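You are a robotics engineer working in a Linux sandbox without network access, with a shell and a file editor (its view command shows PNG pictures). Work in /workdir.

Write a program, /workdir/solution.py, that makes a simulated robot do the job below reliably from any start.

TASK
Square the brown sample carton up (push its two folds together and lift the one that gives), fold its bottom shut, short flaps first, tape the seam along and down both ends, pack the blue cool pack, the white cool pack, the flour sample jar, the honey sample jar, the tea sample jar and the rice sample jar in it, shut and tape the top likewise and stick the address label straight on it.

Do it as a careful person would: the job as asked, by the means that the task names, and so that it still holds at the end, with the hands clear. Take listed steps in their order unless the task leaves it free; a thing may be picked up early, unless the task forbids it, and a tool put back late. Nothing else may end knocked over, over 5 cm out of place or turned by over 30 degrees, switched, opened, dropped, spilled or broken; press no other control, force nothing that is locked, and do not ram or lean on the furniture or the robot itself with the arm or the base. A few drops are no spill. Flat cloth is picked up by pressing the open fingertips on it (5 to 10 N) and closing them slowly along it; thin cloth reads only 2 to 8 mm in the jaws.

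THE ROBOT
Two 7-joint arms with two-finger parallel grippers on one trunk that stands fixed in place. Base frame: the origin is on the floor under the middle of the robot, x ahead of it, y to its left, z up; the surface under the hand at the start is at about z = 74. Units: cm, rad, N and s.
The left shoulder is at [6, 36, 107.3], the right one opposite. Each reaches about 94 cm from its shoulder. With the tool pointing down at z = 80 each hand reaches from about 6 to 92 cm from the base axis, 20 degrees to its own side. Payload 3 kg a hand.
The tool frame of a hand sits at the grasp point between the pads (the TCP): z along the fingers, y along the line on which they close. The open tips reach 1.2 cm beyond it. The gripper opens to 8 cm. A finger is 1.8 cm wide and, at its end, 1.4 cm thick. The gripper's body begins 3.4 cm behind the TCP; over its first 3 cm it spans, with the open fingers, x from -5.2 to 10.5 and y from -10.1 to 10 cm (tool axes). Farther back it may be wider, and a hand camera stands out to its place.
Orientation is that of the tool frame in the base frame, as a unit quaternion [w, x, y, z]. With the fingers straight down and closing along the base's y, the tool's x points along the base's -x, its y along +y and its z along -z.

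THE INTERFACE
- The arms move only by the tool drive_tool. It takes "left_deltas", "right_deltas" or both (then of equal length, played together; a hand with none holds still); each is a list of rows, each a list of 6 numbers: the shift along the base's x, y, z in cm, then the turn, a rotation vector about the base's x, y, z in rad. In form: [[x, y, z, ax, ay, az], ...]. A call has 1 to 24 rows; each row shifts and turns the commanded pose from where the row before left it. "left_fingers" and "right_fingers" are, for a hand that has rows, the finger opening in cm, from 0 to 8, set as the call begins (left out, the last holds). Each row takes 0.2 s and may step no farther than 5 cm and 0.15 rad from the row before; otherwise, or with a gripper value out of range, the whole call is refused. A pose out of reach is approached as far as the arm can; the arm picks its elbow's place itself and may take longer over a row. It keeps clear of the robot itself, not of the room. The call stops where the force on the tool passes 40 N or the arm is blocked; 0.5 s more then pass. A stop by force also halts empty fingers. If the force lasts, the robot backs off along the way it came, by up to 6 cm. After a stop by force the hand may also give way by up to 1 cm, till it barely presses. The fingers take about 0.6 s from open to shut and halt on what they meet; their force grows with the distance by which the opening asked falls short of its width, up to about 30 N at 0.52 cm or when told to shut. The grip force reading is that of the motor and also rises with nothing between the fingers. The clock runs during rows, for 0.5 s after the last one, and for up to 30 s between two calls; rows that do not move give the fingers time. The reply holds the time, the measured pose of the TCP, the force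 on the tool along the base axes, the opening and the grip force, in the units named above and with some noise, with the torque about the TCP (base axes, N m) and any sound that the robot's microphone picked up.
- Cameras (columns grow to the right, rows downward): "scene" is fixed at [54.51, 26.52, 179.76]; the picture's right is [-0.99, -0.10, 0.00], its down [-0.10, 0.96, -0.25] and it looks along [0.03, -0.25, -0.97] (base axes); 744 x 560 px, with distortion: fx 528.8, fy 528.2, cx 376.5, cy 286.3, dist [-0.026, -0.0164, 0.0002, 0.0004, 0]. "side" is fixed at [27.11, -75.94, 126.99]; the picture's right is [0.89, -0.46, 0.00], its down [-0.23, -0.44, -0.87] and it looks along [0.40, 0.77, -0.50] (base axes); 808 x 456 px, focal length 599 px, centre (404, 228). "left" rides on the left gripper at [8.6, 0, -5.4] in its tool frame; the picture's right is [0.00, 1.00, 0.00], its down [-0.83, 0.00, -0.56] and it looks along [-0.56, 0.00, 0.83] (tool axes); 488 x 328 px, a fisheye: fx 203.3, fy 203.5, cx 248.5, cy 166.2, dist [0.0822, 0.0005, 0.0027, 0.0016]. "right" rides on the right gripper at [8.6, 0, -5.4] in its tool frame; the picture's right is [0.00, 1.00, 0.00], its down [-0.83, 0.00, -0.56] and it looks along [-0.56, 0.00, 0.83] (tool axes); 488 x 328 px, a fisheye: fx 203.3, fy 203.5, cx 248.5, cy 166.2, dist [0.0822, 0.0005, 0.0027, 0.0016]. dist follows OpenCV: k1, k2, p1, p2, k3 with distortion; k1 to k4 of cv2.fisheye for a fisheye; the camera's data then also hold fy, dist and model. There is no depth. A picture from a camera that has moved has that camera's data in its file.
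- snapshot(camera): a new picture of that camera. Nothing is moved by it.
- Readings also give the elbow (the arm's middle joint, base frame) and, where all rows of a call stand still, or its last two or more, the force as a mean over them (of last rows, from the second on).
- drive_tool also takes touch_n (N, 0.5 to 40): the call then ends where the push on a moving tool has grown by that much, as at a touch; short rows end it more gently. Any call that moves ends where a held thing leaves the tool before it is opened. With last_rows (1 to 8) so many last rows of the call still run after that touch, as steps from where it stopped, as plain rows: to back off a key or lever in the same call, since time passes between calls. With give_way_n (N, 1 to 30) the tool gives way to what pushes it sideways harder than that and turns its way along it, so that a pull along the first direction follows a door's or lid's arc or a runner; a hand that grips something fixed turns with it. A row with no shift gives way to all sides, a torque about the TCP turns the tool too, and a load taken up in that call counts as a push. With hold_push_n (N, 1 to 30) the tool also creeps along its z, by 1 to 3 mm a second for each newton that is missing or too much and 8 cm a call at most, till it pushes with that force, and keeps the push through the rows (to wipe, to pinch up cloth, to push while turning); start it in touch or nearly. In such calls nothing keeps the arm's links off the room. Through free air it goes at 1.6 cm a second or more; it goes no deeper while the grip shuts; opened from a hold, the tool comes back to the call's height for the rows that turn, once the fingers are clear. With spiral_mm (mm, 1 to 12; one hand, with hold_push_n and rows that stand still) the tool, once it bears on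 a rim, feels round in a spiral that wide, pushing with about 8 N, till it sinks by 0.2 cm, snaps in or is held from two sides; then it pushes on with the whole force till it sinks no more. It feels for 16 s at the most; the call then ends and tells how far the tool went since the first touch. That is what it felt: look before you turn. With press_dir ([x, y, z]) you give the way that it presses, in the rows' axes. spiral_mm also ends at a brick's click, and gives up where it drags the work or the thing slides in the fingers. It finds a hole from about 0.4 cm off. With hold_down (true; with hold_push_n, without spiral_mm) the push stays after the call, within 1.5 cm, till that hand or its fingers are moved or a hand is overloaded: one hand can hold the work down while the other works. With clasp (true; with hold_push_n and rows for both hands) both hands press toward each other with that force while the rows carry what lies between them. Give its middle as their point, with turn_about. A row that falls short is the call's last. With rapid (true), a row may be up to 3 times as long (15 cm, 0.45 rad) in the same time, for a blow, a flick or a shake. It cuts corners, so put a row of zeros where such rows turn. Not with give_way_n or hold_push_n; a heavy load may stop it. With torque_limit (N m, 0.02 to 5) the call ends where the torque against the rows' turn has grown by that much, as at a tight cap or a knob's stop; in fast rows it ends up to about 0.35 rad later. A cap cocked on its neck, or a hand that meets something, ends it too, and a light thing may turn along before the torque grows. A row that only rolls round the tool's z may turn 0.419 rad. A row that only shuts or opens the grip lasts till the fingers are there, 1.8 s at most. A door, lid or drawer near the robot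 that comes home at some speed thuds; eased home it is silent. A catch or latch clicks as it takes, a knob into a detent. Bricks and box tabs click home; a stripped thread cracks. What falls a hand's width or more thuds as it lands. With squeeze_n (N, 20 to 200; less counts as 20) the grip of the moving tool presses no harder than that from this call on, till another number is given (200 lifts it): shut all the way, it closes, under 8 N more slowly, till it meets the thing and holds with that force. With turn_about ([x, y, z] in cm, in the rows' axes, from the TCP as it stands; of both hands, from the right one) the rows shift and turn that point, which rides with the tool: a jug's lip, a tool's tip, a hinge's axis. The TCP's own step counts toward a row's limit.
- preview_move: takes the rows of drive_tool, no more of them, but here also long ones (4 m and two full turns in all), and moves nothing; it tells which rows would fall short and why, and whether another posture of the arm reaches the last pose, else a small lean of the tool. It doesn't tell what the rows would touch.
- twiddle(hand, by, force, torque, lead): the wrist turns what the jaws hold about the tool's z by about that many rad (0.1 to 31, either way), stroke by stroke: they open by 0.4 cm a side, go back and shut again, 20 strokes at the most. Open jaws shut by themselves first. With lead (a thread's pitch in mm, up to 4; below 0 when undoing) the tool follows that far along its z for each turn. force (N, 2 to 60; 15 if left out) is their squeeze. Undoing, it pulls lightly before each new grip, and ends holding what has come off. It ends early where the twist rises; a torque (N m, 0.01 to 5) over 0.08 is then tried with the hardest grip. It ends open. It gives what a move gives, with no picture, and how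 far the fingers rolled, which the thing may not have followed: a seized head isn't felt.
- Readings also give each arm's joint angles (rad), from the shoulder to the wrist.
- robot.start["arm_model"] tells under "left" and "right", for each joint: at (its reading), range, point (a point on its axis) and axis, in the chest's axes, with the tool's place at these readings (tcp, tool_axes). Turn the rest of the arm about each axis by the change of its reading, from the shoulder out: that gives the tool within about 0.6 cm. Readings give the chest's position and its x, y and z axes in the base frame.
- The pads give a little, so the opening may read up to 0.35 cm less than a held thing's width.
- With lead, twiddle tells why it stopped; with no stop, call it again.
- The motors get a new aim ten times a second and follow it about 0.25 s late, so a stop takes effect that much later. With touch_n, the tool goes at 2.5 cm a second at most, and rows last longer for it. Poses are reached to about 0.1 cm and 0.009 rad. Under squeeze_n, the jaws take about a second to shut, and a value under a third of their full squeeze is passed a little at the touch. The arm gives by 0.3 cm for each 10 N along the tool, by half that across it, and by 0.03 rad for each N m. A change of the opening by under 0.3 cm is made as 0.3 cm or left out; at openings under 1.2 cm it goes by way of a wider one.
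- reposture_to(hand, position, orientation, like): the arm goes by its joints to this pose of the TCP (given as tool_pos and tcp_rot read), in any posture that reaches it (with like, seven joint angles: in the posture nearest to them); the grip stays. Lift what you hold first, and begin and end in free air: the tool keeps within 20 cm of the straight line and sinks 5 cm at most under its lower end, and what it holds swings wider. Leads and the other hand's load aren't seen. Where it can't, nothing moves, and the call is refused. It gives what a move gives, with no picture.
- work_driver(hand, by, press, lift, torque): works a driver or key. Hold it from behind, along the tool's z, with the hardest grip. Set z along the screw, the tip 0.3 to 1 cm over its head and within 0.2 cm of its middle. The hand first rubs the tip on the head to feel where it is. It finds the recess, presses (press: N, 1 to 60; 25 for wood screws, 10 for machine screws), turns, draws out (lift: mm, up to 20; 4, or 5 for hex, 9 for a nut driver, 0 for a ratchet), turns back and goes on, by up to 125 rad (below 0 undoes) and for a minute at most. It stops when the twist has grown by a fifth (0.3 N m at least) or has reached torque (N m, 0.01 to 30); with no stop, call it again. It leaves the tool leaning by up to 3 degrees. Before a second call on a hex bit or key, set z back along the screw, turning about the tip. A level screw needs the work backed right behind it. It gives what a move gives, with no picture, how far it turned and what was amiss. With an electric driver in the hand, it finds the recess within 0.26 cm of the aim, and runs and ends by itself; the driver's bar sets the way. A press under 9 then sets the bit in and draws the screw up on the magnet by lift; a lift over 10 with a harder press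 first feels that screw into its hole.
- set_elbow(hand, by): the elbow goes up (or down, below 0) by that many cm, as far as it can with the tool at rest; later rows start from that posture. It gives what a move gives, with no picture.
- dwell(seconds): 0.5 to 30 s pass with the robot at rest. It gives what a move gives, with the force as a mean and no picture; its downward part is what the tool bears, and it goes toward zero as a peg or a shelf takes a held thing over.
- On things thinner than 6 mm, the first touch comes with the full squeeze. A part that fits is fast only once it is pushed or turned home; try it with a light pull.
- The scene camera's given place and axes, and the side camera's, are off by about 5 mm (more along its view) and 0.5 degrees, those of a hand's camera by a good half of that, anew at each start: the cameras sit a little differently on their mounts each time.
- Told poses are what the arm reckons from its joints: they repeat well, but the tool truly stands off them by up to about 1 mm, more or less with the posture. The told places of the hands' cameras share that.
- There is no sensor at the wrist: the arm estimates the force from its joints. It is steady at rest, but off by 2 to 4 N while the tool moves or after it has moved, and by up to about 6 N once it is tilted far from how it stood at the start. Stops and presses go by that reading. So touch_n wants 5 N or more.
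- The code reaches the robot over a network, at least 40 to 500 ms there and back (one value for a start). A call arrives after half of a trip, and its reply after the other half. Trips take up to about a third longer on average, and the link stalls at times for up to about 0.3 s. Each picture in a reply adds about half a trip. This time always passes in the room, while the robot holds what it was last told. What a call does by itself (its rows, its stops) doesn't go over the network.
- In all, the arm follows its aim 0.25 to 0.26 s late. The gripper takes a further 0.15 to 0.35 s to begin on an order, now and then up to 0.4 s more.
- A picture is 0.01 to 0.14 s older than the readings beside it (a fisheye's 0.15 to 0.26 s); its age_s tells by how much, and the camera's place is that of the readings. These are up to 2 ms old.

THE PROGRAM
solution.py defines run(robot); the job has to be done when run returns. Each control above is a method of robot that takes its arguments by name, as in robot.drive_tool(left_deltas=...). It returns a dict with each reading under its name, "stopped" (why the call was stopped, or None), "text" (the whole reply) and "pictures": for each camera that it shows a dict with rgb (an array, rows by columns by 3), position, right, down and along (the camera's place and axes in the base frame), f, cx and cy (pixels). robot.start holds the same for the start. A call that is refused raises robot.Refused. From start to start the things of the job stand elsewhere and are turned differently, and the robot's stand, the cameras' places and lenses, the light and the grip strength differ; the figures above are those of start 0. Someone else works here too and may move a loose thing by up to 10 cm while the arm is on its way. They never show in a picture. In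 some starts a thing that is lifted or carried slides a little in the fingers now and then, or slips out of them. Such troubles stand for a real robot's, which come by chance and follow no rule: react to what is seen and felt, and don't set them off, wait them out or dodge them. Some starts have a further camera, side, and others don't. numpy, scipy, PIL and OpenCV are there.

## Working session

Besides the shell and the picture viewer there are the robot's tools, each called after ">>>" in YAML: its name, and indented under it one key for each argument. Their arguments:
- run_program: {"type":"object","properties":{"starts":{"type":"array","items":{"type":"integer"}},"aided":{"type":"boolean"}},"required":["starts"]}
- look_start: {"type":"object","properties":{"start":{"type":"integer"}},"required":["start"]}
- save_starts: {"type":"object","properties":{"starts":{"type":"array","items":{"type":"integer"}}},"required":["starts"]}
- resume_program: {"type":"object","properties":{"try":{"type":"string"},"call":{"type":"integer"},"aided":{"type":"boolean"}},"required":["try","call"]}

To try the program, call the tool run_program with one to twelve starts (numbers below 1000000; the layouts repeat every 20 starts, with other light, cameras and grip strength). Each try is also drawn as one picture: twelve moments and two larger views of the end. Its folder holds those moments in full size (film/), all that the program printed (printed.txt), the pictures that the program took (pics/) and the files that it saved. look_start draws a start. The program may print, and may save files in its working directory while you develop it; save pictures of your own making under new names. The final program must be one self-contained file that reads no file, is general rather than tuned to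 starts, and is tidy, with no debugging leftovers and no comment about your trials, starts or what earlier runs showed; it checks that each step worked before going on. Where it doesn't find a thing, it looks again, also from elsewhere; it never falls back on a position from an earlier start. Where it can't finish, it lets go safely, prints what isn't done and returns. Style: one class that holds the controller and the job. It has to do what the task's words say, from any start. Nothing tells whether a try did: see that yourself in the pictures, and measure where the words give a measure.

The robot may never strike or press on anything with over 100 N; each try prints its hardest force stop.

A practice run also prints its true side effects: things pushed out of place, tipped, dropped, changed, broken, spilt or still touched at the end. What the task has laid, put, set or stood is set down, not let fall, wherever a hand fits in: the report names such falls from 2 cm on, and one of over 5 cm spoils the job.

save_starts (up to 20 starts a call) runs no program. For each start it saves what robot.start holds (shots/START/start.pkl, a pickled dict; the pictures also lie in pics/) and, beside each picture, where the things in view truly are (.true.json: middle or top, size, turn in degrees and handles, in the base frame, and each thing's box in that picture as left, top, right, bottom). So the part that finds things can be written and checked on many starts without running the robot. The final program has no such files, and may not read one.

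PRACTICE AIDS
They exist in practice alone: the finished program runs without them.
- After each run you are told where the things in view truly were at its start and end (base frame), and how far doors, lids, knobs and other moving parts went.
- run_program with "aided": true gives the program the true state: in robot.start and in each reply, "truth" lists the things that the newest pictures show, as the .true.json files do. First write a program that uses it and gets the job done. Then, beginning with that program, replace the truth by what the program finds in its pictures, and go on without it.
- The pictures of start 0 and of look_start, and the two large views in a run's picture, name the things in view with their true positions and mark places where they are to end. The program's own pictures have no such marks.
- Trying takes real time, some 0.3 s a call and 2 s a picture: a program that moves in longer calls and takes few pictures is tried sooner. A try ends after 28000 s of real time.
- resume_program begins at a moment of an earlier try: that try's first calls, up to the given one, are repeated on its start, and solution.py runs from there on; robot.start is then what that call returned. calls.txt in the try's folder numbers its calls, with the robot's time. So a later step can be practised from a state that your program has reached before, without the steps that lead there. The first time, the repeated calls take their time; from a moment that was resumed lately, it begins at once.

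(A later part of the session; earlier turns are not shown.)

```bash
cd /workdir/runs/079_start179; ls; tail -30 printed.txt | cut -c1-200; tail -85 calls.txt | cut -c1-170
```

```text
267_blue_side.pkl
268_blue_scene.pkl
280_blue_left.pkl
284_blue_left.pkl
314_blue_right.pkl
317_blue_right.pkl
321_blue_left.pkl
344_blue_left.pkl
345_end_side.pkl
calls.txt
film
film.png
log.txt
pics
printed.txt
solution.py
state_blue.pkl
294 622.1 s drive_tool
295 622.4 s snapshot
296 628.1 s reposture_to
297 629.5 s reposture_to
298 631.0 s drive_tool
299 631.3 s snapshot
300 631.9 s snapshot
301 632.4 s snapshot
302 635.5 s dwell
303 637.1 s drive_tool
304 638.4 s drive_tool
305 640.0 s drive_tool
306 641.3 s drive_tool
307 642.4 s drive_tool
308 643.4 s drive_tool
309 644.6 s reposture_to
310 646.8 s reposture_to
311 648.9 s reposture_to
312 650.8 s drive_tool
313 651.1 s snapshot
314 654.1 s drive_tool
315 655.3 s reposture_to
316 657.1 s drive_tool
317 657.5 s snapshot
318 661.2 s drive_tool
319 664.7 s reposture_to
320 667.4 s drive_tool
321 668.8 s drive_tool
322 670.1 s drive_tool
323 671.3 s drive_tool
324 672.6 s drive_tool
325 673.9 s drive_tool
326 675.1 s drive_tool
327 677.6 s drive_tool
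328 679.2 s drive_tool
329 681.4 s drive_tool
330 684.2 s dwell
331 685.9 s drive_tool
332 687.1 s drive_tool
333 689.2 s drive_tool
334 691.5 s drive_tool
335 694.4 s dwell
336 696.0 s drive_tool
337 697.3 s drive_tool
338 699.0 s drive_tool
339 700.2 s drive_tool
340 701.3 s drive_tool
341 702.3 s drive_tool
342 703.4 s drive_tool
343 704.7 s reposture_to
344 708.1 s reposture_to
345 710.1 s reposture_to
346 711.6 s drive_tool
347 712.0 s snapshot
348 717.4 s reposture_to
349 718.8 s drive_tool
350 719.2 s snapshot
351 724.8 s reposture_to
352 726.2 s reposture_to
353 728.1 s drive_tool
354 728.4 s snapshot
355 731.0 s drive_tool
356 734.1 s drive_tool
357 736.3 s drive_tool
358 737.7 s drive_tool
359 741.8 s drive_tool
360 743.9 s reposture_to
361 747.0 s drive_tool
362 748.2 s drive_tool
363 755.7 s drive_tool
364 759.4 s drive_tool
365 760.5 s drive_tool
366 762.5 s drive_tool
367 764.0 s drive_tool
368 766.0 s drive_tool
369 770.1 s drive_tool
370 772.8 s drive_tool
371 774.5 s drive_tool
372 776.0 s drive_tool
373 778.2 s drive_tool
374 779.5 s drive_tool
375 784.7 s reposture_to
376 786.5 s drive_tool
377 786.9 s snapshot
378 787.4 s snapshot
```

```bash
cd /workdir/runs/079_start179; cut -c1-200 log.txt | tail -50
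```

```text
Mishap: stopped in row 2 (left hand): the arm was blocked (forearm on something outside); the commanded pose is now the measured one
[302] 694s blue L[49.4,38.7,105.3] F[1,2,0] w2.5 elb-1.3 !q7:1.94 R[48.0,-48.0,113.0] F[-1,-1,-1] w8.0  | hardest press of base,trunk or arm so far: 44 N
[303] 696s blue R[48.0,-48.0,113.0] F[-1,-1,-1] w8.0  | hardest press of base,trunk or arm so far: 44 N
[304] 697s blue R[48.0,-48.0,116.0] F[-1,-1,-3] w8.0  | hardest press of base,trunk or arm so far: 44 N
[305] 699s blue L[49.4,38.7,105.3] F[1,2,0] w2.5 elb-1.3 !q7:1.94  | hardest press of base,trunk or arm so far: 44 N
[306] 700s blue L[49.4,37.9,108.2] F[0,1,0] w2.5 elb-1.6 !q7:1.94  | hardest press of base,trunk or arm so far: 44 N
[307] 701s blue R[48.0,-48.0,116.0] F[-1,-1,-2] w8.0  | hardest press of base,trunk or arm so far: 44 N
[308] 702s blue L[49.4,37.9,108.2] F[0,1,0] w2.5 elb-1.5 !q7:1.94  | hardest press of base,trunk or arm so far: 44 N
[309] 703s blue L[49.4,37.9,110.0] F[0,2,0] w2.5 elb-1.7 !q7:1.93 R[48.0,-48.0,116.0] F[-1,-1,-2] w8.0  | hardest press of base,trunk or arm so far: 44 N
[310] 705s blue L[49.4,37.9,110.0] F[0,2,0] w2.5 elb-1.7 !q7:1.93 R[48.0,-48.0,110.0] F[0,-2,-1] w8.0  | hardest press of base,trunk or arm so far: 44 N
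[311] 708s blue L[48.0,28.0,110.0] F[1,2,1] w2.5 elb-1.1 R[48.0,-48.0,110.0] F[0,-3,0] w8.0  | hardest press of base,trunk or arm so far: 44 N
[312] 710s blue L[48.0,28.0,109.9] F[1,2,1] w2.5 R[38.0,-25.8,117.0] F[-1,-2,-1] w8.0  | hardest press of base,trunk or arm so far: 44 N
[313] 712s blue R[38.1,-25.8,117.0] F[0,-1,0] w8.0  | hardest press of base,trunk or arm so far: 44 N
[315] 717s blue L[48.0,28.0,109.9] F[-1,1,1] w2.5 R[70.0,-14.2,117.0] F[-2,-1,-1] w8.0  | hardest press of base,trunk or arm so far: 44 N
[316] 719s blue R[69.9,-14.1,117.0] F[0,-2,-1] w8.0  | hardest press of base,trunk or arm so far: 44 N
   note carton 0.49 [ 0.06  0.22 -1.51]
[318] 725s blue L[48.0,28.0,109.9] F[0,1,0] w2.5 R[48.0,-48.0,110.0] F[0,-1,-1] w8.0  | hardest press of base,trunk or arm so far: 44 N
[319] 726s blue L[48.6,38.9,105.9] F[-1,1,1] w2.5 R[48.0,-48.0,110.0] F[-1,-2,-2] w8.0  | hardest press of base,trunk or arm so far: 44 N
[320] 728s blue L[48.6,38.8,95.0] F[0,2,2] w8.0  | hardest press of base,trunk or arm so far: 44 N
   note spot white cool pack 0 None None
   note spot flour sample jar 0 None None
   note spot honey sample jar 0.74 [37.12 12.33 76.42] None
   note spot tea sample jar 0.68 [60.01 26.78 75.94] None
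   note spot rice sample jar 0.65 [40.43 35.55 59.5 ] None
   note spot blue cool pack 0.85 [49.56 39.63  0.05] None
   note grasp 1.599944488331267 [48.66 39.63 76.1 ] 180.04996050185986 7.4
[322] 731s blue L[48.6,39.6,81.7] F[0,2,2] w7.4  | hardest press of base,trunk or arm so far: 44 N
[323] 734s blue L[48.7,39.6,76.2] F[-2,2,2] w7.4  | hardest press of base,trunk or arm so far: 44 N
[324] 736s blue L[48.6,39.6,76.2] F[-2,2,2] w5.0g40  | hardest press of base,trunk or arm so far: 44 N
[325] 738s blue L[48.6,39.6,79.2] F[-1,0,-1] w5.0g40  | hardest press of base,trunk or arm so far: 44 N
[326] 742s blue L[54.0,6.3,87.1] F[0,0,-1] w5.0g40  | hardest press of base,trunk or arm so far: 44 N
[327] 744s blue L[54.0,6.2,87.0] F[-1,1,-1] w5.0g40 R[48.0,-48.0,110.0] F[1,0,-1] w8.0  | hardest press of base,trunk or arm so far: 44 N
[328] 747s blue L[55.6,-20.0,100.0] F[-1,2,0] w5.0g40  | hardest press of base,trunk or arm so far: 44 N
[329] 748s blue L[55.6,-20.0,100.0] F[-1,2,-1] w5.0g40  | hardest press of base,trunk or arm so far: 44 N
[330] 756s blue L[56.4,-20.0,84.0] F[0,2,1] w5.0g40  | hardest press of base,trunk or arm so far: 44 N
[331] 759s blue L[56.3,-17.5,77.8] F[-1,2,0] w5.0g40  | hardest press of base,trunk or arm so far: 44 N
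[332] 760s blue L[56.4,-17.5,77.3] F[-1,2,0] w5.0g40  | hardest press of base,trunk or arm so far: 44 N
[333] 762s blue L[56.4,-17.5,77.3] F[-1,2,1] w6.1  | hardest press of base,trunk or arm so far: 44 N
[334] 764s blue L[56.4,-17.5,81.4] F[0,2,-1] w6.1  | hardest press of base,trunk or arm so far: 44 N
[335] 766s blue L[56.4,-21.7,81.5] F[0,1,1] w0.0g29  | hardest press of base,trunk or arm so far: 44 N
[336] 770s blue L[56.4,-18.7,77.2] F[1,1,2] w0.0g29  | hardest press of base,trunk or arm so far: 44 N
   note shove False
[337] 773s blue L[56.4,-18.7,77.2] F[1,1,2] w8.0  | hardest press of base,trunk or arm so far: 44 N
[338] 774s blue L[56.3,-19.9,77.2] F[-1,1,1] w6.5  | hardest press of base,trunk or arm so far: 44 N
[339] 776s blue L[56.4,-19.9,81.9] F[0,1,1] w6.5  | hardest press of base,trunk or arm so far: 44 N
[340] 778s blue L[55.7,-19.9,99.9] F[1,0,1] w6.5  | hardest press of base,trunk or arm so far: 44 N
[341] 780s blue L[55.7,-20.0,105.9] F[0,1,0] w6.5  | hardest press of base,trunk or arm so far: 44 N
[342] 785s blue L[49.5,-20.0,108.0] F[1,1,2] w6.5 R[48.0,-48.0,110.0] F[-1,-1,0] w8.0  | hardest press of base,trunk or arm so far: 44 N
[343] 786s blue L[49.3,-20.0,108.0] F[1,0,2] w8.0  | hardest press of base,trunk or arm so far: 44 N
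   note inside 49.5
```

```bash
cd /workdir/dev; ./b final; awk 'length>120' ../solution.py; python3 -m pyflakes ../solution.py 2>/dev/null; python3 -c "import ast;ast.parse(open('/workdir/solution.py').read())"; grep -n "note\|truth\|pickle\|open(" ../solution.py; wc -l ../solution.py; cp ../solution.py final_c.py
```

```text
1627 ../solution.py
```

>>> run_program:
  starts: [184,185,186,187,188,189,190,191,192,193,194,195]

```text
start 184: the program ran to its end; ended at 1394 s after 714 calls; force stops 0; side effects: none; picture: runs/080_start184/film.png
truly, at the start (base frame, cm): brown sample carton middle [60.2, -4.5, 74.2], turned -111.0 degrees; blue cool pack middle [44.9, 25.4, 75.2], turned 62.0 degrees; brown sample carton inside top [56.0, -2.9, 82.8], turned -111.0 degrees; white cool pack middle [58.5, 39.0, 75.2], turned 32.0 degrees; flour sample jar middle [43.5, 8.2, 76.0], turned 131.0 degrees; honey sample jar middle [42.5, 41.1, 76.0], turned -32.0 degrees; tea sample jar middle [54.7, 15.8, 76.0], turned -158.0 degrees; rice sample jar middle [57.2, 25.0, 76.0], turned -60.0 degrees; address label middle [70.1, 21.8, 81.5], turned -89.0 degrees; brown sample carton back wall middle [54.1, -20.4, 75.2], turned to 178.0 degrees (shut 90.0, open 0.0); brown sample carton left wall middle [61.5, -1.3, 74.9], turned to 2.0 degrees (shut 90.0, open 0.0); brown sample carton back bottom flap middle [45.3, -17.0, 75.2], turned to 0.0 degrees (shut 90.0, open 0.0); brown sample carton front bottom flap middle [51.5, -1.1, 74.2], turned to 0.0 degrees (shut 90.0, open 0.0); brown sample carton back top flap middle [62.8, -23.8, 75.2], turned to 0.0 degrees (shut 90.0, open 0.0); brown sample carton left bottom flap middle [53.1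, 2.0, 74.9], turned to 0.0 degrees (shut 90.0, open 0.0); brown sample carton right wall middle [52.8, -23.7, 74.5], turned to 2.0 degrees (shut 90.0, open 0.0)
truly, at the end (base frame, cm): brown sample carton middle [53.1, -9.7, 79.2], turned 20.0 degrees; blue cool pack middle [65.9, -18.0, 75.9], turned 17.0 degrees; brown sample carton inside top [56.1, -17.8, 74.8], turned 20.0 degrees; white cool pack middle [48.3, -24.0, 75.9], turned 21.0 degrees; flour sample jar middle [63.7, -10.8, 76.8], turned 47.0 degrees; honey sample jar middle [59.3, -12.4, 76.8], turned -97.0 degrees; tea sample jar middle [53.2, -14.7, 76.6], turned 130.0 degrees; rice sample jar middle [56.8, -20.2, 76.4], turned -8.0 degrees; address label middle [54.3, -13.7, 84.5], turned -70.0 degrees; brown sample carton back top flap middle [57.5, -22.0, 84.3], turned to 89.8 degrees (shut 90.0, open 0.0); brown sample carton left top flap middle [48.7, -20.7, 83.9], turned to 89.9 degrees (shut 90.0, open 0.0); red tape gun middle [66.8, -48.1, 76.9], turned 21.0 degrees; brown sample carton back wall middle [59.0, -26.1, 79.2], turned to 89.5 degrees (shut 90.0, open 0.0); brown sample carton left wall middle [44.6, -22.1, 79.2], turned to 90.5 degrees (shut 90.0, open 0.0); label feeder middle [72.8, 21.9, 77.7], turned -89.0 degrees; brown sample carton front top flap middle [54.6, -13.8, 84.3], turned to 90.1 degrees (shut 90.0, open 0.0)
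truly, parts that move: brown sample carton back wall turns from 90 (shut) to 0 (open) degrees: 178 at the start, 45 to 178 on the way, 89.5 at the end; brown sample carton left wall turns from 90 (shut) to 0 (open) degrees: 2 at the start, 2 to 135 on the way, 90.5 at the end; brown sample carton back bottom flap turns from 90 (shut) to 0 (open) degrees: 0 at the start, -0.2 to 90.3 on the way, 90 at the end; brown sample carton front bottom flap turns from 90 (shut) to 0 (open) degrees: 0 at the start, 0 to 90.3 on the way, 90 at the end; brown sample carton back top flap turns from 90 (shut) to 0 (open) degrees: 0 at the start, -6.6 to 90.3 on the way, 89.8 at the end; brown sample carton left bottom flap turns from 90 (shut) to 0 (open) degrees: 0 at the start, 0 to 145 on the way, 89.7 at the end; brown sample carton right wall turns from 90 (shut) to 0 (open) degrees: 2 at the start, 2 to 135 on the way, 90.5 at the end; brown sample carton right top flap turns from 90 (shut) to 0 (open) degrees: -0 at the start, -0.1 to 116.1 on the way, 89.9 at the end
Mishap: the flour sample jar has slipped
Mishap: the rice sample jar has slipped
The carton is packed, taped and labelled.

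start 185: the program ran to its end; ended at 1316 s after 670 calls; force stops 0; side effects: none; picture: runs/080_start185/film.png
truly, at the start (base frame, cm): brown sample carton middle [62.2, -9.3, 74.2], turned -99.0 degrees; blue cool pack middle [43.1, 29.0, 75.2], turned 154.0 degrees; brown sample carton inside top [57.8, -8.6, 82.8], turned -99.0 degrees; white cool pack middle [59.5, 38.8, 75.2], turned 142.0 degrees; flour sample jar middle [43.6, 9.7, 76.0], turned -117.0 degrees; honey sample jar middle [73.2, 26.4, 76.0], turned -91.0 degrees; tea sample jar middle [51.5, 10.1, 76.0], turned 105.0 degrees; rice sample jar middle [60.0, 23.6, 76.0], turned -81.0 degrees; address label middle [67.8, 15.6, 81.5], turned -90.0 degrees; brown sample carton left bottom flap middle [53.9, -4.4, 74.9], turned to 0.0 degrees (shut 90.0, open 0.0); brown sample carton front bottom flap middle [52.9, -7.8, 74.2], turned to 0.0 degrees (shut 90.0, open 0.0); brown sample carton left wall middle [62.8, -5.8, 74.9], turned to 2.0 degrees (shut 90.0, open 0.0); brown sample carton back bottom flap middle [50.2, -24.6, 75.2], turned to 0.0 degrees (shut 90.0, open 0.0); label feeder middle [70.4, 15.6, 77.7], turned -90.0 degrees; brown sample carton right bottom flap middle [50.1, -28.1, 74.5], turned to -0.0 degrees (shut 90.0, open 0.0); brown sample carton back wall middle [59.5, -26.1, 75.2], turned to 178.0 degrees (shut 90.0, open 0.0)
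truly, at the end (base frame, cm): brown sample carton middle [53.9, -10.9, 79.2], turned 21.0 degrees; blue cool pack middle [66.7, -19.6, 75.9], turned 12.0 degrees; brown sample carton inside top [57.0, -19.0, 74.8], turned 21.0 degrees; white cool pack middle [49.9, -25.9, 75.9], turned 26.0 degrees; flour sample jar middle [64.5, -11.9, 76.8], turned 174.0 degrees; tea sample jar middle [54.4, -15.9, 76.4], turned 31.0 degrees; rice sample jar middle [57.7, -21.3, 76.4], turned 54.0 degrees; address label middle [55.8, -15.3, 84.5], turned -70.0 degrees; red tape gun middle [53.4, -56.6, 76.9], turned 8.0 degrees; brown sample carton left top flap middle [49.7, -21.8, 83.9], turned to 89.8 degrees (shut 90.0, open 0.0); brown sample carton back top flap middle [58.6, -23.1, 84.3], turned to 89.8 degrees (shut 90.0, open 0.0); brown sample carton back wall middle [60.1, -27.1, 79.2], turned to 90.4 degrees (shut 90.0, open 0.0); brown sample carton left wall middle [45.6, -23.3, 79.2], turned to 89.6 degrees (shut 90.0, open 0.0); label feeder middle [70.4, 15.6, 77.7], turned -90.0 degrees; brown sample carton front top flap middle [55.4, -14.9, 84.3], turned to 90.1 degrees (shut 90.0, open 0.0); brown sample carton left bottom flap middle [49.7, -21.8, 74.5], turned to 89.7 degrees (shut 90.0, open 0.0)
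truly, parts that move: brown sample carton left bottom flap turns from 90 (shut) to 0 (open) degrees: 0 at the start, 0 to 142.1 on the way, 89.7 at the end; brown sample carton front bottom flap turns from 90 (shut) to 0 (open) degrees: 0 at the start, 0 to 90.3 on the way, 90 at the end; brown sample carton left wall turns from 90 (shut) to 0 (open) degrees: 2 at the start, 2 to 134.2 on the way, 89.6 at the end; brown sample carton back bottom flap turns from 90 (shut) to 0 (open) degrees: 0 at the start, -0.2 to 90.3 on the way, 90 at the end; brown sample carton right bottom flap turns from 90 (shut) to 0 (open) degrees: -0 at the start, -0 to 147.5 on the way, 89.7 at the end; brown sample carton back wall turns from 90 (shut) to 0 (open) degrees: 178 at the start, 45.8 to 178 on the way, 90.4 at the end; brown sample carton right wall turns from 90 (shut) to 0 (open) degrees: 2 at the start, 2 to 134.2 on the way, 89.6 at the end; brown sample carton right top flap turns from 90 (shut) to 0 (open) degrees: -0 at the start, -1.4 to 113.2 on the way, 89.8 at the end
Mishap: the blue cool pack has slipped
The carton is packed, taped and labelled.

start 186: the program ran to its end; ended at 1335 s after 632 calls; force stops 0; side effects: none; picture: runs/080_start186/film.png
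truly, at the start (base frame, cm): brown sample carton middle [43.0, -12.3, 74.2], turned -84.0 degrees; blue cool pack middle [53.6, 31.8, 75.2], turned -148.0 degrees; brown sample carton inside top [38.6, -12.7, 82.8], turned -84.0 degrees; white cool pack middle [35.4, 30.0, 75.2], turned -103.0 degrees; flour sample jar middle [29.1, 2.9, 76.0], turned 32.0 degrees; honey sample jar middle [44.6, 6.3, 76.0], turned -131.0 degrees; tea sample jar middle [28.9, 12.4, 76.0], turned 73.0 degrees; rice sample jar middle [32.7, 22.1, 76.0], turned 178.0 degrees; address label middle [56.3, 14.7, 81.5], turned -92.0 degrees; leaflet middle [77.1, -18.9, 87.3], turned -98.0 degrees; brown sample carton front top flap middle [52.4, -11.3, 74.2], turned to 0.0 degrees (shut 90.0, open 0.0); label feeder middle [58.9, 14.7, 77.7], turned -92.0 degrees; brown sample carton left top flap middle [51.6, -7.8, 74.9], turned to 0.0 degrees (shut 90.0, open 0.0); brown sample carton back top flap middle [54.1, -28.2, 75.2], turned to 0.0 degrees (shut 90.0, open 0.0); brown sample carton right top flap middle [54.1, -31.7, 74.5], turned to -0.0 degrees (shut 90.0, open 0.0); brown sample carton left wall middle [42.7, -8.8, 74.9], turned to 2.0 degrees (shut 90.0, open 0.0)
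truly, at the end (base frame, cm): brown sample carton middle [46.9, -2.6, 79.2], turned 20.0 degrees; blue cool pack middle [60.1, -10.3, 75.9], turned -160.0 degrees; brown sample carton inside top [50.0, -10.8, 74.8], turned 20.0 degrees; white cool pack middle [42.7, -16.9, 75.9], turned -158.0 degrees; flour sample jar middle [57.6, -3.4, 76.8], turned -39.0 degrees; honey sample jar middle [53.2, -5.0, 76.8], turned 159.0 degrees; tea sample jar middle [47.3, -7.3, 76.4], turned 7.0 degrees; rice sample jar middle [50.8, -12.8, 76.4], turned 111.0 degrees; address label middle [47.8, -7.1, 84.5], turned -70.0 degrees; red tape gun middle [48.1, -53.4, 76.9], turned -3.0 degrees; label feeder middle [58.9, 14.7, 77.7], turned -92.0 degrees; brown sample carton back top flap middle [51.8, -14.7, 84.3], turned to 89.8 degrees (shut 90.0, open 0.0); brown sample carton back wall middle [53.3, -18.8, 79.2], turned to 91.3 degrees (shut 90.0, open 0.0); brown sample carton front top flap middle [48.4, -6.7, 84.3], turned to 90.1 degrees (shut 90.0, open 0.0); brown sample carton left top flap middle [42.7, -13.4, 83.9], turned to 89.8 degrees (shut 90.0, open 0.0)
truly, parts that move: brown sample carton front top flap turns from 90 (shut) to 0 (open) degrees: 0 at the start, -0.9 to 90.3 on the way, 90.1 at the end; brown sample carton left top flap turns from 90 (shut) to 0 (open) degrees: 0 at the start, -1.5 to 117.6 on the way, 89.8 at the end; brown sample carton back top flap turns from 90 (shut) to 0 (open) degrees: 0 at the start, -5.3 to 90.3 on the way, 89.8 at the end; brown sample carton right top flap turns from 90 (shut) to 0 (open) degrees: -0 at the start, -1.2 to 113.8 on the way, 89.8 at the end; brown sample carton left wall turns from 90 (shut) to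 0 (open) degrees: 2 at the start, 2 to 134.2 on the way, 88.7 at the end; brown sample carton right wall turns from 90 (shut) to 0 (open) degrees: 2 at the start, 2 to 134.2 on the way, 88.7 at the end; brown sample carton back wall turns from 90 (shut) to 0 (open) degrees: 178 at the start, 45.8 to 178 on the way, 91.3 at the end; brown sample carton right bottom flap turns from 90 (shut) to 0 (open) degrees: -0 at the start, -0 to 144.6 on the way, 89.7 at the end
The carton is packed, taped and labelled.

start 187: the program ran to its end; ended at 1213 s after 612 calls; force stops 0; side effects: none; picture: runs/080_start187/film.png
truly, at the start (base frame, cm): brown sample carton middle [64.0, -8.5, 74.2], turned -90.0 degrees; blue cool pack middle [54.0, 27.0, 75.2], turned -87.0 degrees; brown sample carton inside top [59.5, -8.5, 82.8], turned -90.0 degrees; white cool pack middle [67.1, 31.7, 75.2], turned -27.0 degrees; flour sample jar middle [52.2, 7.4, 76.0], turned 173.0 degrees; honey sample jar middle [63.2, 21.1, 76.0], turned -79.0 degrees; tea sample jar middle [47.6, 34.2, 76.0], turned -93.0 degrees; rice sample jar middle [74.1, 6.7, 76.0], turned 87.0 degrees; address label middle [77.0, 16.5, 81.5], turned -90.0 degrees; brown sample carton back bottom flap middle [54.6, -25.5, 75.2], turned to 0.0 degrees (shut 90.0, open 0.0); brown sample carton back wall middle [64.0, -25.5, 75.2], turned to 178.0 degrees (shut 90.0, open 0.0); brown sample carton front bottom flap middle [54.6, -8.5, 74.2], turned to 0.0 degrees (shut 90.0, open 0.0); brown sample carton left bottom flap middle [55.0, -5.0, 74.9], turned to 0.0 degrees (shut 90.0, open 0.0); brown sample carton left wall middle [64.0, -5.0, 74.9], turned to 2.0 degrees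 (shut 90.0, open 0.0); brown sample carton right bottom flap middle [55.0, -29.0, 74.5], turned to -0.0 degrees (shut 90.0, open 0.0); brown sample carton right wall middle [64.0, -29.0, 74.5], turned to 2.0 degrees (shut 90.0, open 0.0)
truly, at the end (base frame, cm): brown sample carton middle [55.0, -11.9, 79.2], turned 20.0 degrees; blue cool pack middle [67.8, -20.7, 75.9], turned -167.0 degrees; brown sample carton inside top [57.9, -20.1, 74.8], turned 20.0 degrees; white cool pack middle [50.8, -26.8, 75.9], turned -154.0 degrees; flour sample jar middle [65.7, -13.1, 76.8], turned 104.0 degrees; honey sample jar middle [61.3, -14.5, 76.8], turned -150.0 degrees; tea sample jar middle [55.4, -16.8, 76.4], turned -164.0 degrees; rice sample jar middle [58.7, -22.4, 76.4], turned 121.0 degrees; address label middle [56.8, -15.6, 84.5], turned -70.0 degrees; brown sample carton left top flap middle [50.6, -22.7, 83.9], turned to 89.8 degrees (shut 90.0, open 0.0); brown sample carton back top flap middle [59.6, -24.2, 84.3], turned to 89.8 degrees (shut 90.0, open 0.0); brown sample carton back wall middle [61.1, -28.2, 79.2], turned to 90.6 degrees (shut 90.0, open 0.0); brown sample carton left wall middle [46.6, -24.2, 79.2], turned to 89.4 degrees (shut 90.0, open 0.0); red tape gun middle [65.9, -52.5, 76.9], turned 7.0 degrees; brown sample carton front top flap middle [56.5, -16.0, 84.3], turned to 90.1 degrees (shut 90.0, open 0.0); brown sample carton left bottom flap middle [50.6, -22.7, 74.5], turned to 89.7 degrees (shut 90.0, open 0.0)
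truly, parts that move: brown sample carton back bottom flap turns from 90 (shut) to 0 (open) degrees: 0 at the start, 0 to 90.3 on the way, 90 at the end; brown sample carton back wall turns from 90 (shut) to 0 (open) degrees: 178 at the start, 47.1 to 178 on the way, 90.6 at the end; brown sample carton front bottom flap turns from 90 (shut) to 0 (open) degrees: 0 at the start, 0 to 90.3 on the way, 90 at the end; brown sample carton left bottom flap turns from 90 (shut) to 0 (open) degrees: 0 at the start, 0 to 146.1 on the way, 89.7 at the end; brown sample carton left wall turns from 90 (shut) to 0 (open) degrees: 2 at the start, 2 to 132.9 on the way, 89.4 at the end; brown sample carton right bottom flap turns from 90 (shut) to 0 (open) degrees: -0 at the start, -0 to 146 on the way, 89.7 at the end; brown sample carton right wall turns from 90 (shut) to 0 (open) degrees: 2 at the start, 2 to 132.9 on the way, 89.4 at the end; brown sample carton back top flap turns from 90 (shut) to 0 (open) degrees: 0 at the start, -6.5 to 90.3 on the way, 89.8 at the end
The carton is packed, taped and labelled.

start 188: the program ran to its end; ended at 1234 s after 631 calls; force stops 0; side effects: none; picture: runs/080_start188/film.png
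truly, at the start (base frame, cm): brown sample carton middle [56.0, -2.4, 74.2], turned -74.0 degrees; blue cool pack middle [47.9, 17.7, 75.2], turned 35.0 degrees; brown sample carton inside top [51.7, -3.6, 82.8], turned -74.0 degrees; white cool pack middle [56.0, 32.0, 75.2], turned -94.0 degrees; flour sample jar middle [71.2, 33.1, 76.0], turned -133.0 degrees; honey sample jar middle [59.3, 19.8, 76.0], turned 86.0 degrees; tea sample jar middle [47.0, 32.5, 76.0], turned 23.0 degrees; rice sample jar middle [53.3, 40.5, 76.0], turned -62.0 degrees; address label middle [71.5, 16.5, 81.5], turned -65.0 degrees; brown sample carton left bottom flap middle [46.3, -1.5, 74.9], turned to 0.0 degrees (shut 90.0, open 0.0); brown sample carton front bottom flap middle [46.9, -5.0, 74.2], turned to 0.0 degrees (shut 90.0, open 0.0); brown sample carton left wall middle [55.0, 1.0, 74.9], turned to 2.0 degrees (shut 90.0, open 0.0); brown sample carton back bottom flap middle [51.6, -21.3, 75.2], turned to 0.0 degrees (shut 90.0, open 0.0); label feeder middle [73.8, 17.6, 77.7], turned -65.0 degrees; brown sample carton left top flap middle [63.6, 3.4, 74.9], turned to 0.0 degrees (shut 90.0, open 0.0); brown sample carton back wall middle [60.6, -18.7, 75.2], turned to 178.0 degrees (shut 90.0, open 0.0)
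truly, at the end (base frame, cm): brown sample carton middle [54.3, -10.9, 79.2], turned 20.0 degrees; blue cool pack middle [66.8, -19.6, 75.9], turned 7.0 degrees; brown sample carton inside top [57.3, -19.1, 74.8], turned 20.0 degrees; white cool pack middle [49.9, -25.5, 75.9], turned -156.0 degrees; flour sample jar middle [64.9, -11.6, 76.8], turned 95.0 degrees; honey sample jar middle [60.5, -13.4, 76.8], turned 20.0 degrees; tea sample jar middle [54.6, -15.4, 76.4], turned -42.0 degrees; rice sample jar middle [58.2, -21.4, 76.4], turned -132.0 degrees; address label middle [55.5, -15.2, 84.5], turned -70.0 degrees; brown sample carton left top flap middle [50.0, -21.7, 83.9], turned to 89.8 degrees (shut 90.0, open 0.0); brown sample carton back top flap middle [59.0, -23.1, 84.3], turned to 89.8 degrees (shut 90.0, open 0.0); red tape gun middle [64.3, -42.1, 76.9], turned 29.0 degrees; brown sample carton back wall middle [60.5, -27.2, 79.2], turned to 91.0 degrees (shut 90.0, open 0.0); brown sample carton left wall middle [46.0, -23.3, 79.2], turned to 89.0 degrees (shut 90.0, open 0.0); brown sample carton front top flap middle [55.8, -15.0, 84.3], turned to 90.1 degrees (shut 90.0, open 0.0); label feeder middle [73.8, 17.6, 77.7], turned -65.0 degrees
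truly, parts that move: brown sample carton left bottom flap turns from 90 (shut) to 0 (open) degrees: 0 at the start, 0 to 146.4 on the way, 89.7 at the end; brown sample carton front bottom flap turns from 90 (shut) to 0 (open) degrees: 0 at the start, 0 to 90.3 on the way, 90 at the end; brown sample carton left wall turns from 90 (shut) to 0 (open) degrees: 2 at the start, 2 to 130.4 on the way, 89 at the end; brown sample carton back bottom flap turns from 90 (shut) to 0 (open) degrees: 0 at the start, 0 to 90.3 on the way, 90 at the end; brown sample carton left top flap turns from 90 (shut) to 0 (open) degrees: 0 at the start, -1.5 to 117.1 on the way, 89.8 at the end; brown sample carton back wall turns from 90 (shut) to 0 (open) degrees: 178 at the start, 47.5 to 178 on the way, 91 at the end; brown sample carton right bottom flap turns from 90 (shut) to 0 (open) degrees: -0 at the start, -0 to 147.6 on the way, 89.7 at the end; brown sample carton right wall turns from 90 (shut) to 0 (open) degrees: 2 at the start, 2 to 132.5 on the way, 89 at the end
The carton is packed, taped and labelled.

start 189: the program ran to its end; ended at 1236 s after 635 calls; force stops 0; side effects: none; picture: runs/080_start189/film.png
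truly, at the start (base frame, cm): brown sample carton middle [59.0, -8.5, 74.2], turned -90.0 degrees; blue cool pack middle [45.9, 35.7, 75.2], turned -120.0 degrees; brown sample carton inside top [54.5, -8.5, 82.8], turned -90.0 degrees; white cool pack middle [57.3, 36.7, 75.2], turned -44.0 degrees; flour sample jar middle [48.5, 10.0, 76.0], turned -102.0 degrees; honey sample jar middle [44.9, 18.2, 76.0], turned 13.0 degrees; tea sample jar middle [57.0, 10.0, 76.0], turned -75.0 degrees; rice sample jar middle [44.9, 26.5, 76.0], turned 106.0 degrees; address label middle [72.0, 16.5, 81.5], turned -90.0 degrees; brown sample carton left wall middle [59.0, -5.0, 74.9], turned to 2.0 degrees (shut 90.0, open 0.0); brown sample carton back wall middle [59.0, -25.5, 75.2], turned to 178.0 degrees (shut 90.0, open 0.0); brown sample carton front top flap middle [68.4, -8.5, 74.2], turned to 0.0 degrees (shut 90.0, open 0.0); brown sample carton left top flap middle [68.0, -5.0, 74.9], turned to 0.0 degrees (shut 90.0, open 0.0); brown sample carton back top flap middle [68.4, -25.5, 75.2], turned to 0.0 degrees (shut 90.0, open 0.0); brown sample carton front bottom flap middle [49.6, -8.5, 74.2], turned to 0.0 degrees (shut 90.0, open 0.0); brown sample carton right wall middle [59.0, -29.0, 74.5], turned to 2.0 degrees (shut 90.0, open 0.0)
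truly, at the end (base frame, cm): brown sample carton middle [53.8, -11.2, 79.2], turned 21.0 degrees; blue cool pack middle [67.1, -19.0, 75.9], turned -160.0 degrees; brown sample carton inside top [56.9, -19.3, 74.8], turned 21.0 degrees; white cool pack middle [49.9, -25.8, 75.9], turned -152.0 degrees; flour sample jar middle [64.4, -11.8, 76.8], turned -166.0 degrees; honey sample jar middle [60.1, -13.6, 76.8], turned -22.0 degrees; tea sample jar middle [54.3, -15.9, 76.4], turned -142.0 degrees; rice sample jar middle [57.7, -21.4, 76.4], turned 36.0 degrees; address label middle [56.0, -14.9, 84.5], turned -70.0 degrees; red tape gun middle [60.7, -51.9, 76.9], turned 8.0 degrees; brown sample carton left top flap middle [49.7, -21.9, 83.9], turned to 89.9 degrees (shut 90.0, open 0.0); brown sample carton back top flap middle [58.7, -23.2, 84.3], turned to 89.8 degrees (shut 90.0, open 0.0); brown sample carton back wall middle [60.3, -27.3, 79.2], turned to 91.1 degrees (shut 90.0, open 0.0); brown sample carton left wall middle [45.7, -23.5, 79.2], turned to 88.9 degrees (shut 90.0, open 0.0); brown sample carton front top flap middle [55.4, -15.2, 84.3], turned to 90.1 degrees (shut 90.0, open 0.0); label feeder middle [74.6, 16.5, 77.7], turned -90.0 degrees
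truly, parts that move: brown sample carton left wall turns from 90 (shut) to 0 (open) degrees: 2 at the start, 2 to 121 on the way, 88.9 at the end; brown sample carton back wall turns from 90 (shut) to 0 (open) degrees: 178 at the start, 47.9 to 178 on the way, 91.1 at the end; brown sample carton front top flap turns from 90 (shut) to 0 (open) degrees: 0 at the start, -0.6 to 90.3 on the way, 90.1 at the end; brown sample carton left top flap turns from 90 (shut) to 0 (open) degrees: 0 at the start, -1.5 to 118.1 on the way, 89.9 at the end; brown sample carton back top flap turns from 90 (shut) to 0 (open) degrees: 0 at the start, -6.7 to 90.3 on the way, 89.8 at the end; brown sample carton front bottom flap turns from 90 (shut) to 0 (open) degrees: 0 at the start, 0 to 90.3 on the way, 90 at the end; brown sample carton right wall turns from 90 (shut) to 0 (open) degrees: 2 at the start, 2 to 132.1 on the way, 88.9 at the end; brown sample carton left bottom flap turns from 90 (shut) to 0 (open) degrees: 0 at the start, 0 to 146.1 on the way, 89.7 at the end
The carton is packed, taped and labelled.

start 190: the program ran to its end; ended at 1309 s after 664 calls; force stops 0; side effects: none; picture: runs/080_start190/film.png
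truly, at the start (base frame, cm): brown sample carton middle [61.0, -2.9, 74.2], turned -97.0 degrees; blue cool pack middle [42.1, 32.5, 75.2], turned 62.0 degrees; brown sample carton inside top [56.6, -2.3, 82.8], turned -97.0 degrees; white cool pack middle [57.5, 37.9, 75.2], turned 21.0 degrees; flour sample jar middle [38.2, 15.4, 76.0], turned -163.0 degrees; honey sample jar middle [41.3, 24.0, 76.0], turned 158.0 degrees; tea sample jar middle [38.4, 3.3, 76.0], turned 17.0 degrees; rice sample jar middle [58.4, 23.1, 76.0], turned -74.0 degrees; address label middle [67.0, 21.5, 81.5], turned -90.0 degrees; brown sample carton front bottom flap middle [51.7, -1.7, 74.2], turned to 0.0 degrees (shut 90.0, open 0.0); brown sample carton back bottom flap middle [49.6, -18.6, 75.2], turned to 0.0 degrees (shut 90.0, open 0.0); brown sample carton left bottom flap middle [52.5, 1.7, 74.9], turned to 0.0 degrees (shut 90.0, open 0.0); brown sample carton right bottom flap middle [49.5, -22.1, 74.5], turned to -0.0 degrees (shut 90.0, open 0.0); brown sample carton back wall middle [58.9, -19.7, 75.2], turned to 178.0 degrees (shut 90.0, open 0.0); brown sample carton left wall middle [61.4, 0.6, 74.9], turned to 2.0 degrees (shut 90.0, open 0.0); brown sample carton right wall middle [58.4, -23.2, 74.5], turned to 2.0 degrees (shut 90.0, open 0.0)
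truly, at the end (base frame, cm): brown sample carton middle [54.2, -11.1, 79.2], turned 20.0 degrees; blue cool pack middle [66.8, -19.8, 75.9], turned 10.0 degrees; brown sample carton inside top [57.2, -19.2, 74.8], turned 20.0 degrees; white cool pack middle [50.2, -26.0, 75.9], turned 27.0 degrees; flour sample jar middle [64.7, -11.8, 76.8], turned 122.0 degrees; honey sample jar middle [60.3, -13.7, 76.8], turned 66.0 degrees; tea sample jar middle [54.5, -15.8, 76.4], turned -59.0 degrees; rice sample jar middle [58.1, -21.6, 76.4], turned 35.0 degrees; address label middle [55.7, -15.2, 84.5], turned -70.0 degrees; red tape gun middle [55.9, -47.6, 76.9], turned 7.0 degrees; brown sample carton left top flap middle [49.8, -21.9, 83.9], turned to 89.9 degrees (shut 90.0, open 0.0); brown sample carton back top flap middle [58.8, -23.3, 84.3], turned to 89.8 degrees (shut 90.0, open 0.0); brown sample carton back wall middle [60.3, -27.3, 79.2], turned to 90.3 degrees (shut 90.0, open 0.0); brown sample carton left wall middle [45.8, -23.5, 79.2], turned to 89.7 degrees (shut 90.0, open 0.0); label feeder middle [69.6, 21.5, 77.7], turned -90.0 degrees; brown sample carton front top flap middle [55.7, -15.1, 84.3], turned to 90.1 degrees (shut 90.0, open 0.0)
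truly, parts that move: brown sample carton front bottom flap turns from 90 (shut) to 0 (open) degrees: 0 at the start, 0 to 90.3 on the way, 90 at the end; brown sample carton back bottom flap turns from 90 (shut) to 0 (open) degrees: 0 at the start, 0 to 90.3 on the way, 90 at the end; brown sample carton left bottom flap turns from 90 (shut) to 0 (open) degrees: 0 at the start, 0 to 146.6 on the way, 89.7 at the end; brown sample carton right bottom flap turns from 90 (shut) to 0 (open) degrees: -0 at the start, -0 to 144.7 on the way, 89.7 at the end; brown sample carton back wall turns from 90 (shut) to 0 (open) degrees: 178 at the start, 45.4 to 178 on the way, 90.3 at the end; brown sample carton left wall turns from 90 (shut) to 0 (open) degrees: 2 at the start, 2 to 134.6 on the way, 89.7 at the end; brown sample carton right wall turns from 90 (shut) to 0 (open) degrees: 2 at the start, 2 to 134.6 on the way, 89.7 at the end; brown sample carton right top flap turns from 90 (shut) to 0 (open) degrees: -0 at the start, -1.5 to 115.2 on the way, 89.9 at the end
The carton is packed, taped and labelled.

start 191: the program ran to its end; ended at 1273 s after 634 calls; force stops 0; side effects: none; picture: runs/080_start191/film.png
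truly, at the start (base frame, cm): brown sample carton middle [54.0, -6.9, 74.2], turned -89.0 degrees; blue cool pack middle [45.4, 40.4, 75.2], turned -150.0 degrees; brown sample carton inside top [49.5, -7.0, 82.8], turned -89.0 degrees; white cool pack middle [62.3, 34.3, 75.2], turned -65.0 degrees; flour sample jar middle [35.4, 3.8, 76.0], turned -161.0 degrees; honey sample jar middle [38.6, 15.9, 76.0], turned -65.0 degrees; tea sample jar middle [48.3, 11.6, 76.0], turned -144.0 degrees; rice sample jar middle [49.7, 21.3, 76.0], turned 166.0 degrees; address label middle [63.5, 20.4, 81.5], turned -88.0 degrees; brown sample carton left bottom flap middle [44.9, -3.6, 74.9], turned to 0.0 degrees (shut 90.0, open 0.0); brown sample carton left wall middle [53.9, -3.4, 74.9], turned to 2.0 degrees (shut 90.0, open 0.0); brown sample carton front bottom flap middle [44.6, -7.1, 74.2], turned to 0.0 degrees (shut 90.0, open 0.0); label feeder middle [66.1, 20.5, 77.7], turned -88.0 degrees; brown sample carton left top flap middle [62.9, -3.3, 74.9], turned to 0.0 degrees (shut 90.0, open 0.0); brown sample carton front top flap middle [63.4, -6.8, 74.2], turned to 0.0 degrees (shut 90.0, open 0.0); brown sample carton back bottom flap middle [44.9, -24.1, 75.2], turned to 0.0 degrees (shut 90.0, open 0.0)
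truly, at the end (base frame, cm): brown sample carton middle [54.1, -11.1, 79.2], turned 21.0 degrees; blue cool pack middle [67.1, -19.7, 75.9], turned -166.0 degrees; brown sample carton inside top [57.2, -19.2, 74.8], turned 21.0 degrees; white cool pack middle [50.3, -26.0, 75.9], turned -151.0 degrees; flour sample jar middle [64.7, -12.2, 76.8], turned 134.0 degrees; honey sample jar middle [60.2, -13.5, 76.8], turned -132.0 degrees; tea sample jar middle [54.5, -15.9, 76.4], turned 153.0 degrees; rice sample jar middle [58.1, -21.6, 76.4], turned 95.0 degrees; address label middle [56.1, -15.2, 84.5], turned -70.0 degrees; red tape gun middle [58.8, -43.1, 76.9], turned 28.0 degrees; brown sample carton left top flap middle [49.9, -22.0, 83.9], turned to 89.8 degrees (shut 90.0, open 0.0); brown sample carton back top flap middle [58.8, -23.3, 84.3], turned to 89.8 degrees (shut 90.0, open 0.0); label feeder middle [66.1, 20.5, 77.7], turned -88.0 degrees; brown sample carton back wall middle [60.4, -27.3, 79.2], turned to 90.3 degrees (shut 90.0, open 0.0); brown sample carton left wall middle [45.9, -23.6, 79.2], turned to 89.7 degrees (shut 90.0, open 0.0); brown sample carton front top flap middle [55.7, -15.2, 84.3], turned to 90.1 degrees (shut 90.0, open 0.0)
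truly, parts that move: brown sample carton left bottom flap turns from 90 (shut) to 0 (open) degrees: 0 at the start, 0 to 144.2 on the way, 89.7 at the end; brown sample carton left wall turns from 90 (shut) to 0 (open) degrees: 2 at the start, 2 to 134.7 on the way, 89.7 at the end; brown sample carton front bottom flap turns from 90 (shut) to 0 (open) degrees: 0 at the start, 0 to 90.3 on the way, 90 at the end; brown sample carton left top flap turns from 90 (shut) to 0 (open) degrees: 0 at the start, -1.5 to 117.1 on the way, 89.8 at the end; brown sample carton front top flap turns from 90 (shut) to 0 (open) degrees: 0 at the start, -0.4 to 90.3 on the way, 90.1 at the end; brown sample carton back bottom flap turns from 90 (shut) to 0 (open) degrees: 0 at the start, 0 to 90.3 on the way, 90 at the end; brown sample carton right bottom flap turns from 90 (shut) to 0 (open) degrees: -0 at the start, -0 to 146.3 on the way, 89.7 at the end; brown sample carton right wall turns from 90 (shut) to 0 (open) degrees: 2 at the start, 2 to 134.7 on the way, 89.7 at the end
The carton is packed, taped and labelled.

start 192: the program ran to its end; ended at 1255 s after 637 calls; force stops 0; side effects: none; picture: runs/080_start192/film.png
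truly, at the start (base frame, cm): brown sample carton middle [59.0, -8.5, 74.2], turned -90.0 degrees; blue cool pack middle [51.0, 21.5, 75.2], turned 58.0 degrees; brown sample carton inside top [54.5, -8.5, 82.8], turned -90.0 degrees; white cool pack middle [67.6, 32.5, 75.2], turned 92.0 degrees; flour sample jar middle [50.7, 12.0, 76.0], turned -178.0 degrees; honey sample jar middle [56.4, 34.5, 76.0], turned 139.0 degrees; tea sample jar middle [61.7, 8.4, 76.0], turned 8.0 degrees; rice sample jar middle [62.0, 24.7, 76.0], turned -114.0 degrees; address label middle [72.0, 16.5, 81.5], turned -90.0 degrees; brown sample carton left wall middle [59.0, -5.0, 74.9], turned to 2.0 degrees (shut 90.0, open 0.0); brown sample carton left bottom flap middle [50.0, -5.0, 74.9], turned to 0.0 degrees (shut 90.0, open 0.0); brown sample carton front bottom flap middle [49.6, -8.5, 74.2], turned to 0.0 degrees (shut 90.0, open 0.0); brown sample carton back wall middle [59.0, -25.5, 75.2], turned to 178.0 degrees (shut 90.0, open 0.0); brown sample carton back bottom flap middle [49.6, -25.5, 75.2], turned to 0.0 degrees (shut 90.0, open 0.0); brown sample carton left top flap middle [68.0, -5.0, 74.9], turned to 0.0 degrees (shut 90.0, open 0.0); brown sample carton front top flap middle [68.4, -8.5, 74.2], turned to 0.0 degrees (shut 90.0, open 0.0)
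truly, at the end (base frame, cm): brown sample carton middle [54.1, -11.0, 79.2], turned 20.0 degrees; blue cool pack middle [67.1, -19.3, 75.9], turned 17.0 degrees; brown sample carton inside top [57.1, -19.1, 74.8], turned 20.0 degrees; white cool pack middle [49.5, -25.5, 75.9], turned 22.0 degrees; flour sample jar middle [64.7, -11.9, 76.8], turned 108.0 degrees; honey sample jar middle [60.0, -13.2, 76.8], turned 67.0 degrees; tea sample jar middle [54.4, -15.6, 76.4], turned -59.0 degrees; rice sample jar middle [57.9, -21.6, 76.4], turned -2.0 degrees; address label middle [56.0, -15.0, 84.5], turned -70.0 degrees; red tape gun middle [60.6, -51.8, 76.9], turned 8.0 degrees; brown sample carton left top flap middle [49.8, -21.9, 83.9], turned to 89.8 degrees (shut 90.0, open 0.0); brown sample carton back top flap middle [58.7, -23.2, 84.3], turned to 89.8 degrees (shut 90.0, open 0.0); brown sample carton back wall middle [60.2, -27.3, 79.2], turned to 90.2 degrees (shut 90.0, open 0.0); brown sample carton left wall middle [45.7, -23.4, 79.2], turned to 89.8 degrees (shut 90.0, open 0.0); brown sample carton front top flap middle [55.6, -15.0, 84.3], turned to 90.1 degrees (shut 90.0, open 0.0); label feeder middle [74.6, 16.5, 77.7], turned -90.0 degrees
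truly, parts that move: brown sample carton left wall turns from 90 (shut) to 0 (open) degrees: 2 at the start, 2 to 131.6 on the way, 89.8 at the end; brown sample carton left bottom flap turns from 90 (shut) to 0 (open) degrees: 0 at the start, 0 to 142.8 on the way, 89.7 at the end; brown sample carton front bottom flap turns from 90 (shut) to 0 (open) degrees: 0 at the start, 0 to 90.3 on the way, 90 at the end; brown sample carton back wall turns from 90 (shut) to 0 (open) degrees: 178 at the start, 46.5 to 178 on the way, 90.2 at the end; brown sample carton back bottom flap turns from 90 (shut) to 0 (open) degrees: 0 at the start, 0 to 90.3 on the way, 90 at the end; brown sample carton left top flap turns from 90 (shut) to 0 (open) degrees: 0 at the start, -1.5 to 115.8 on the way, 89.8 at the end; brown sample carton front top flap turns from 90 (shut) to 0 (open) degrees: 0 at the start, -0.8 to 90.3 on the way, 90.1 at the end; brown sample carton right bottom flap turns from 90 (shut) to 0 (open) degrees: -0 at the start, -0 to 148.3 on the way, 89.7 at the end
The carton is packed, taped and labelled.

start 193: the program ran to its end; ended at 1304 s after 671 calls; force stops 0; side effects: none; picture: runs/080_start193/film.png
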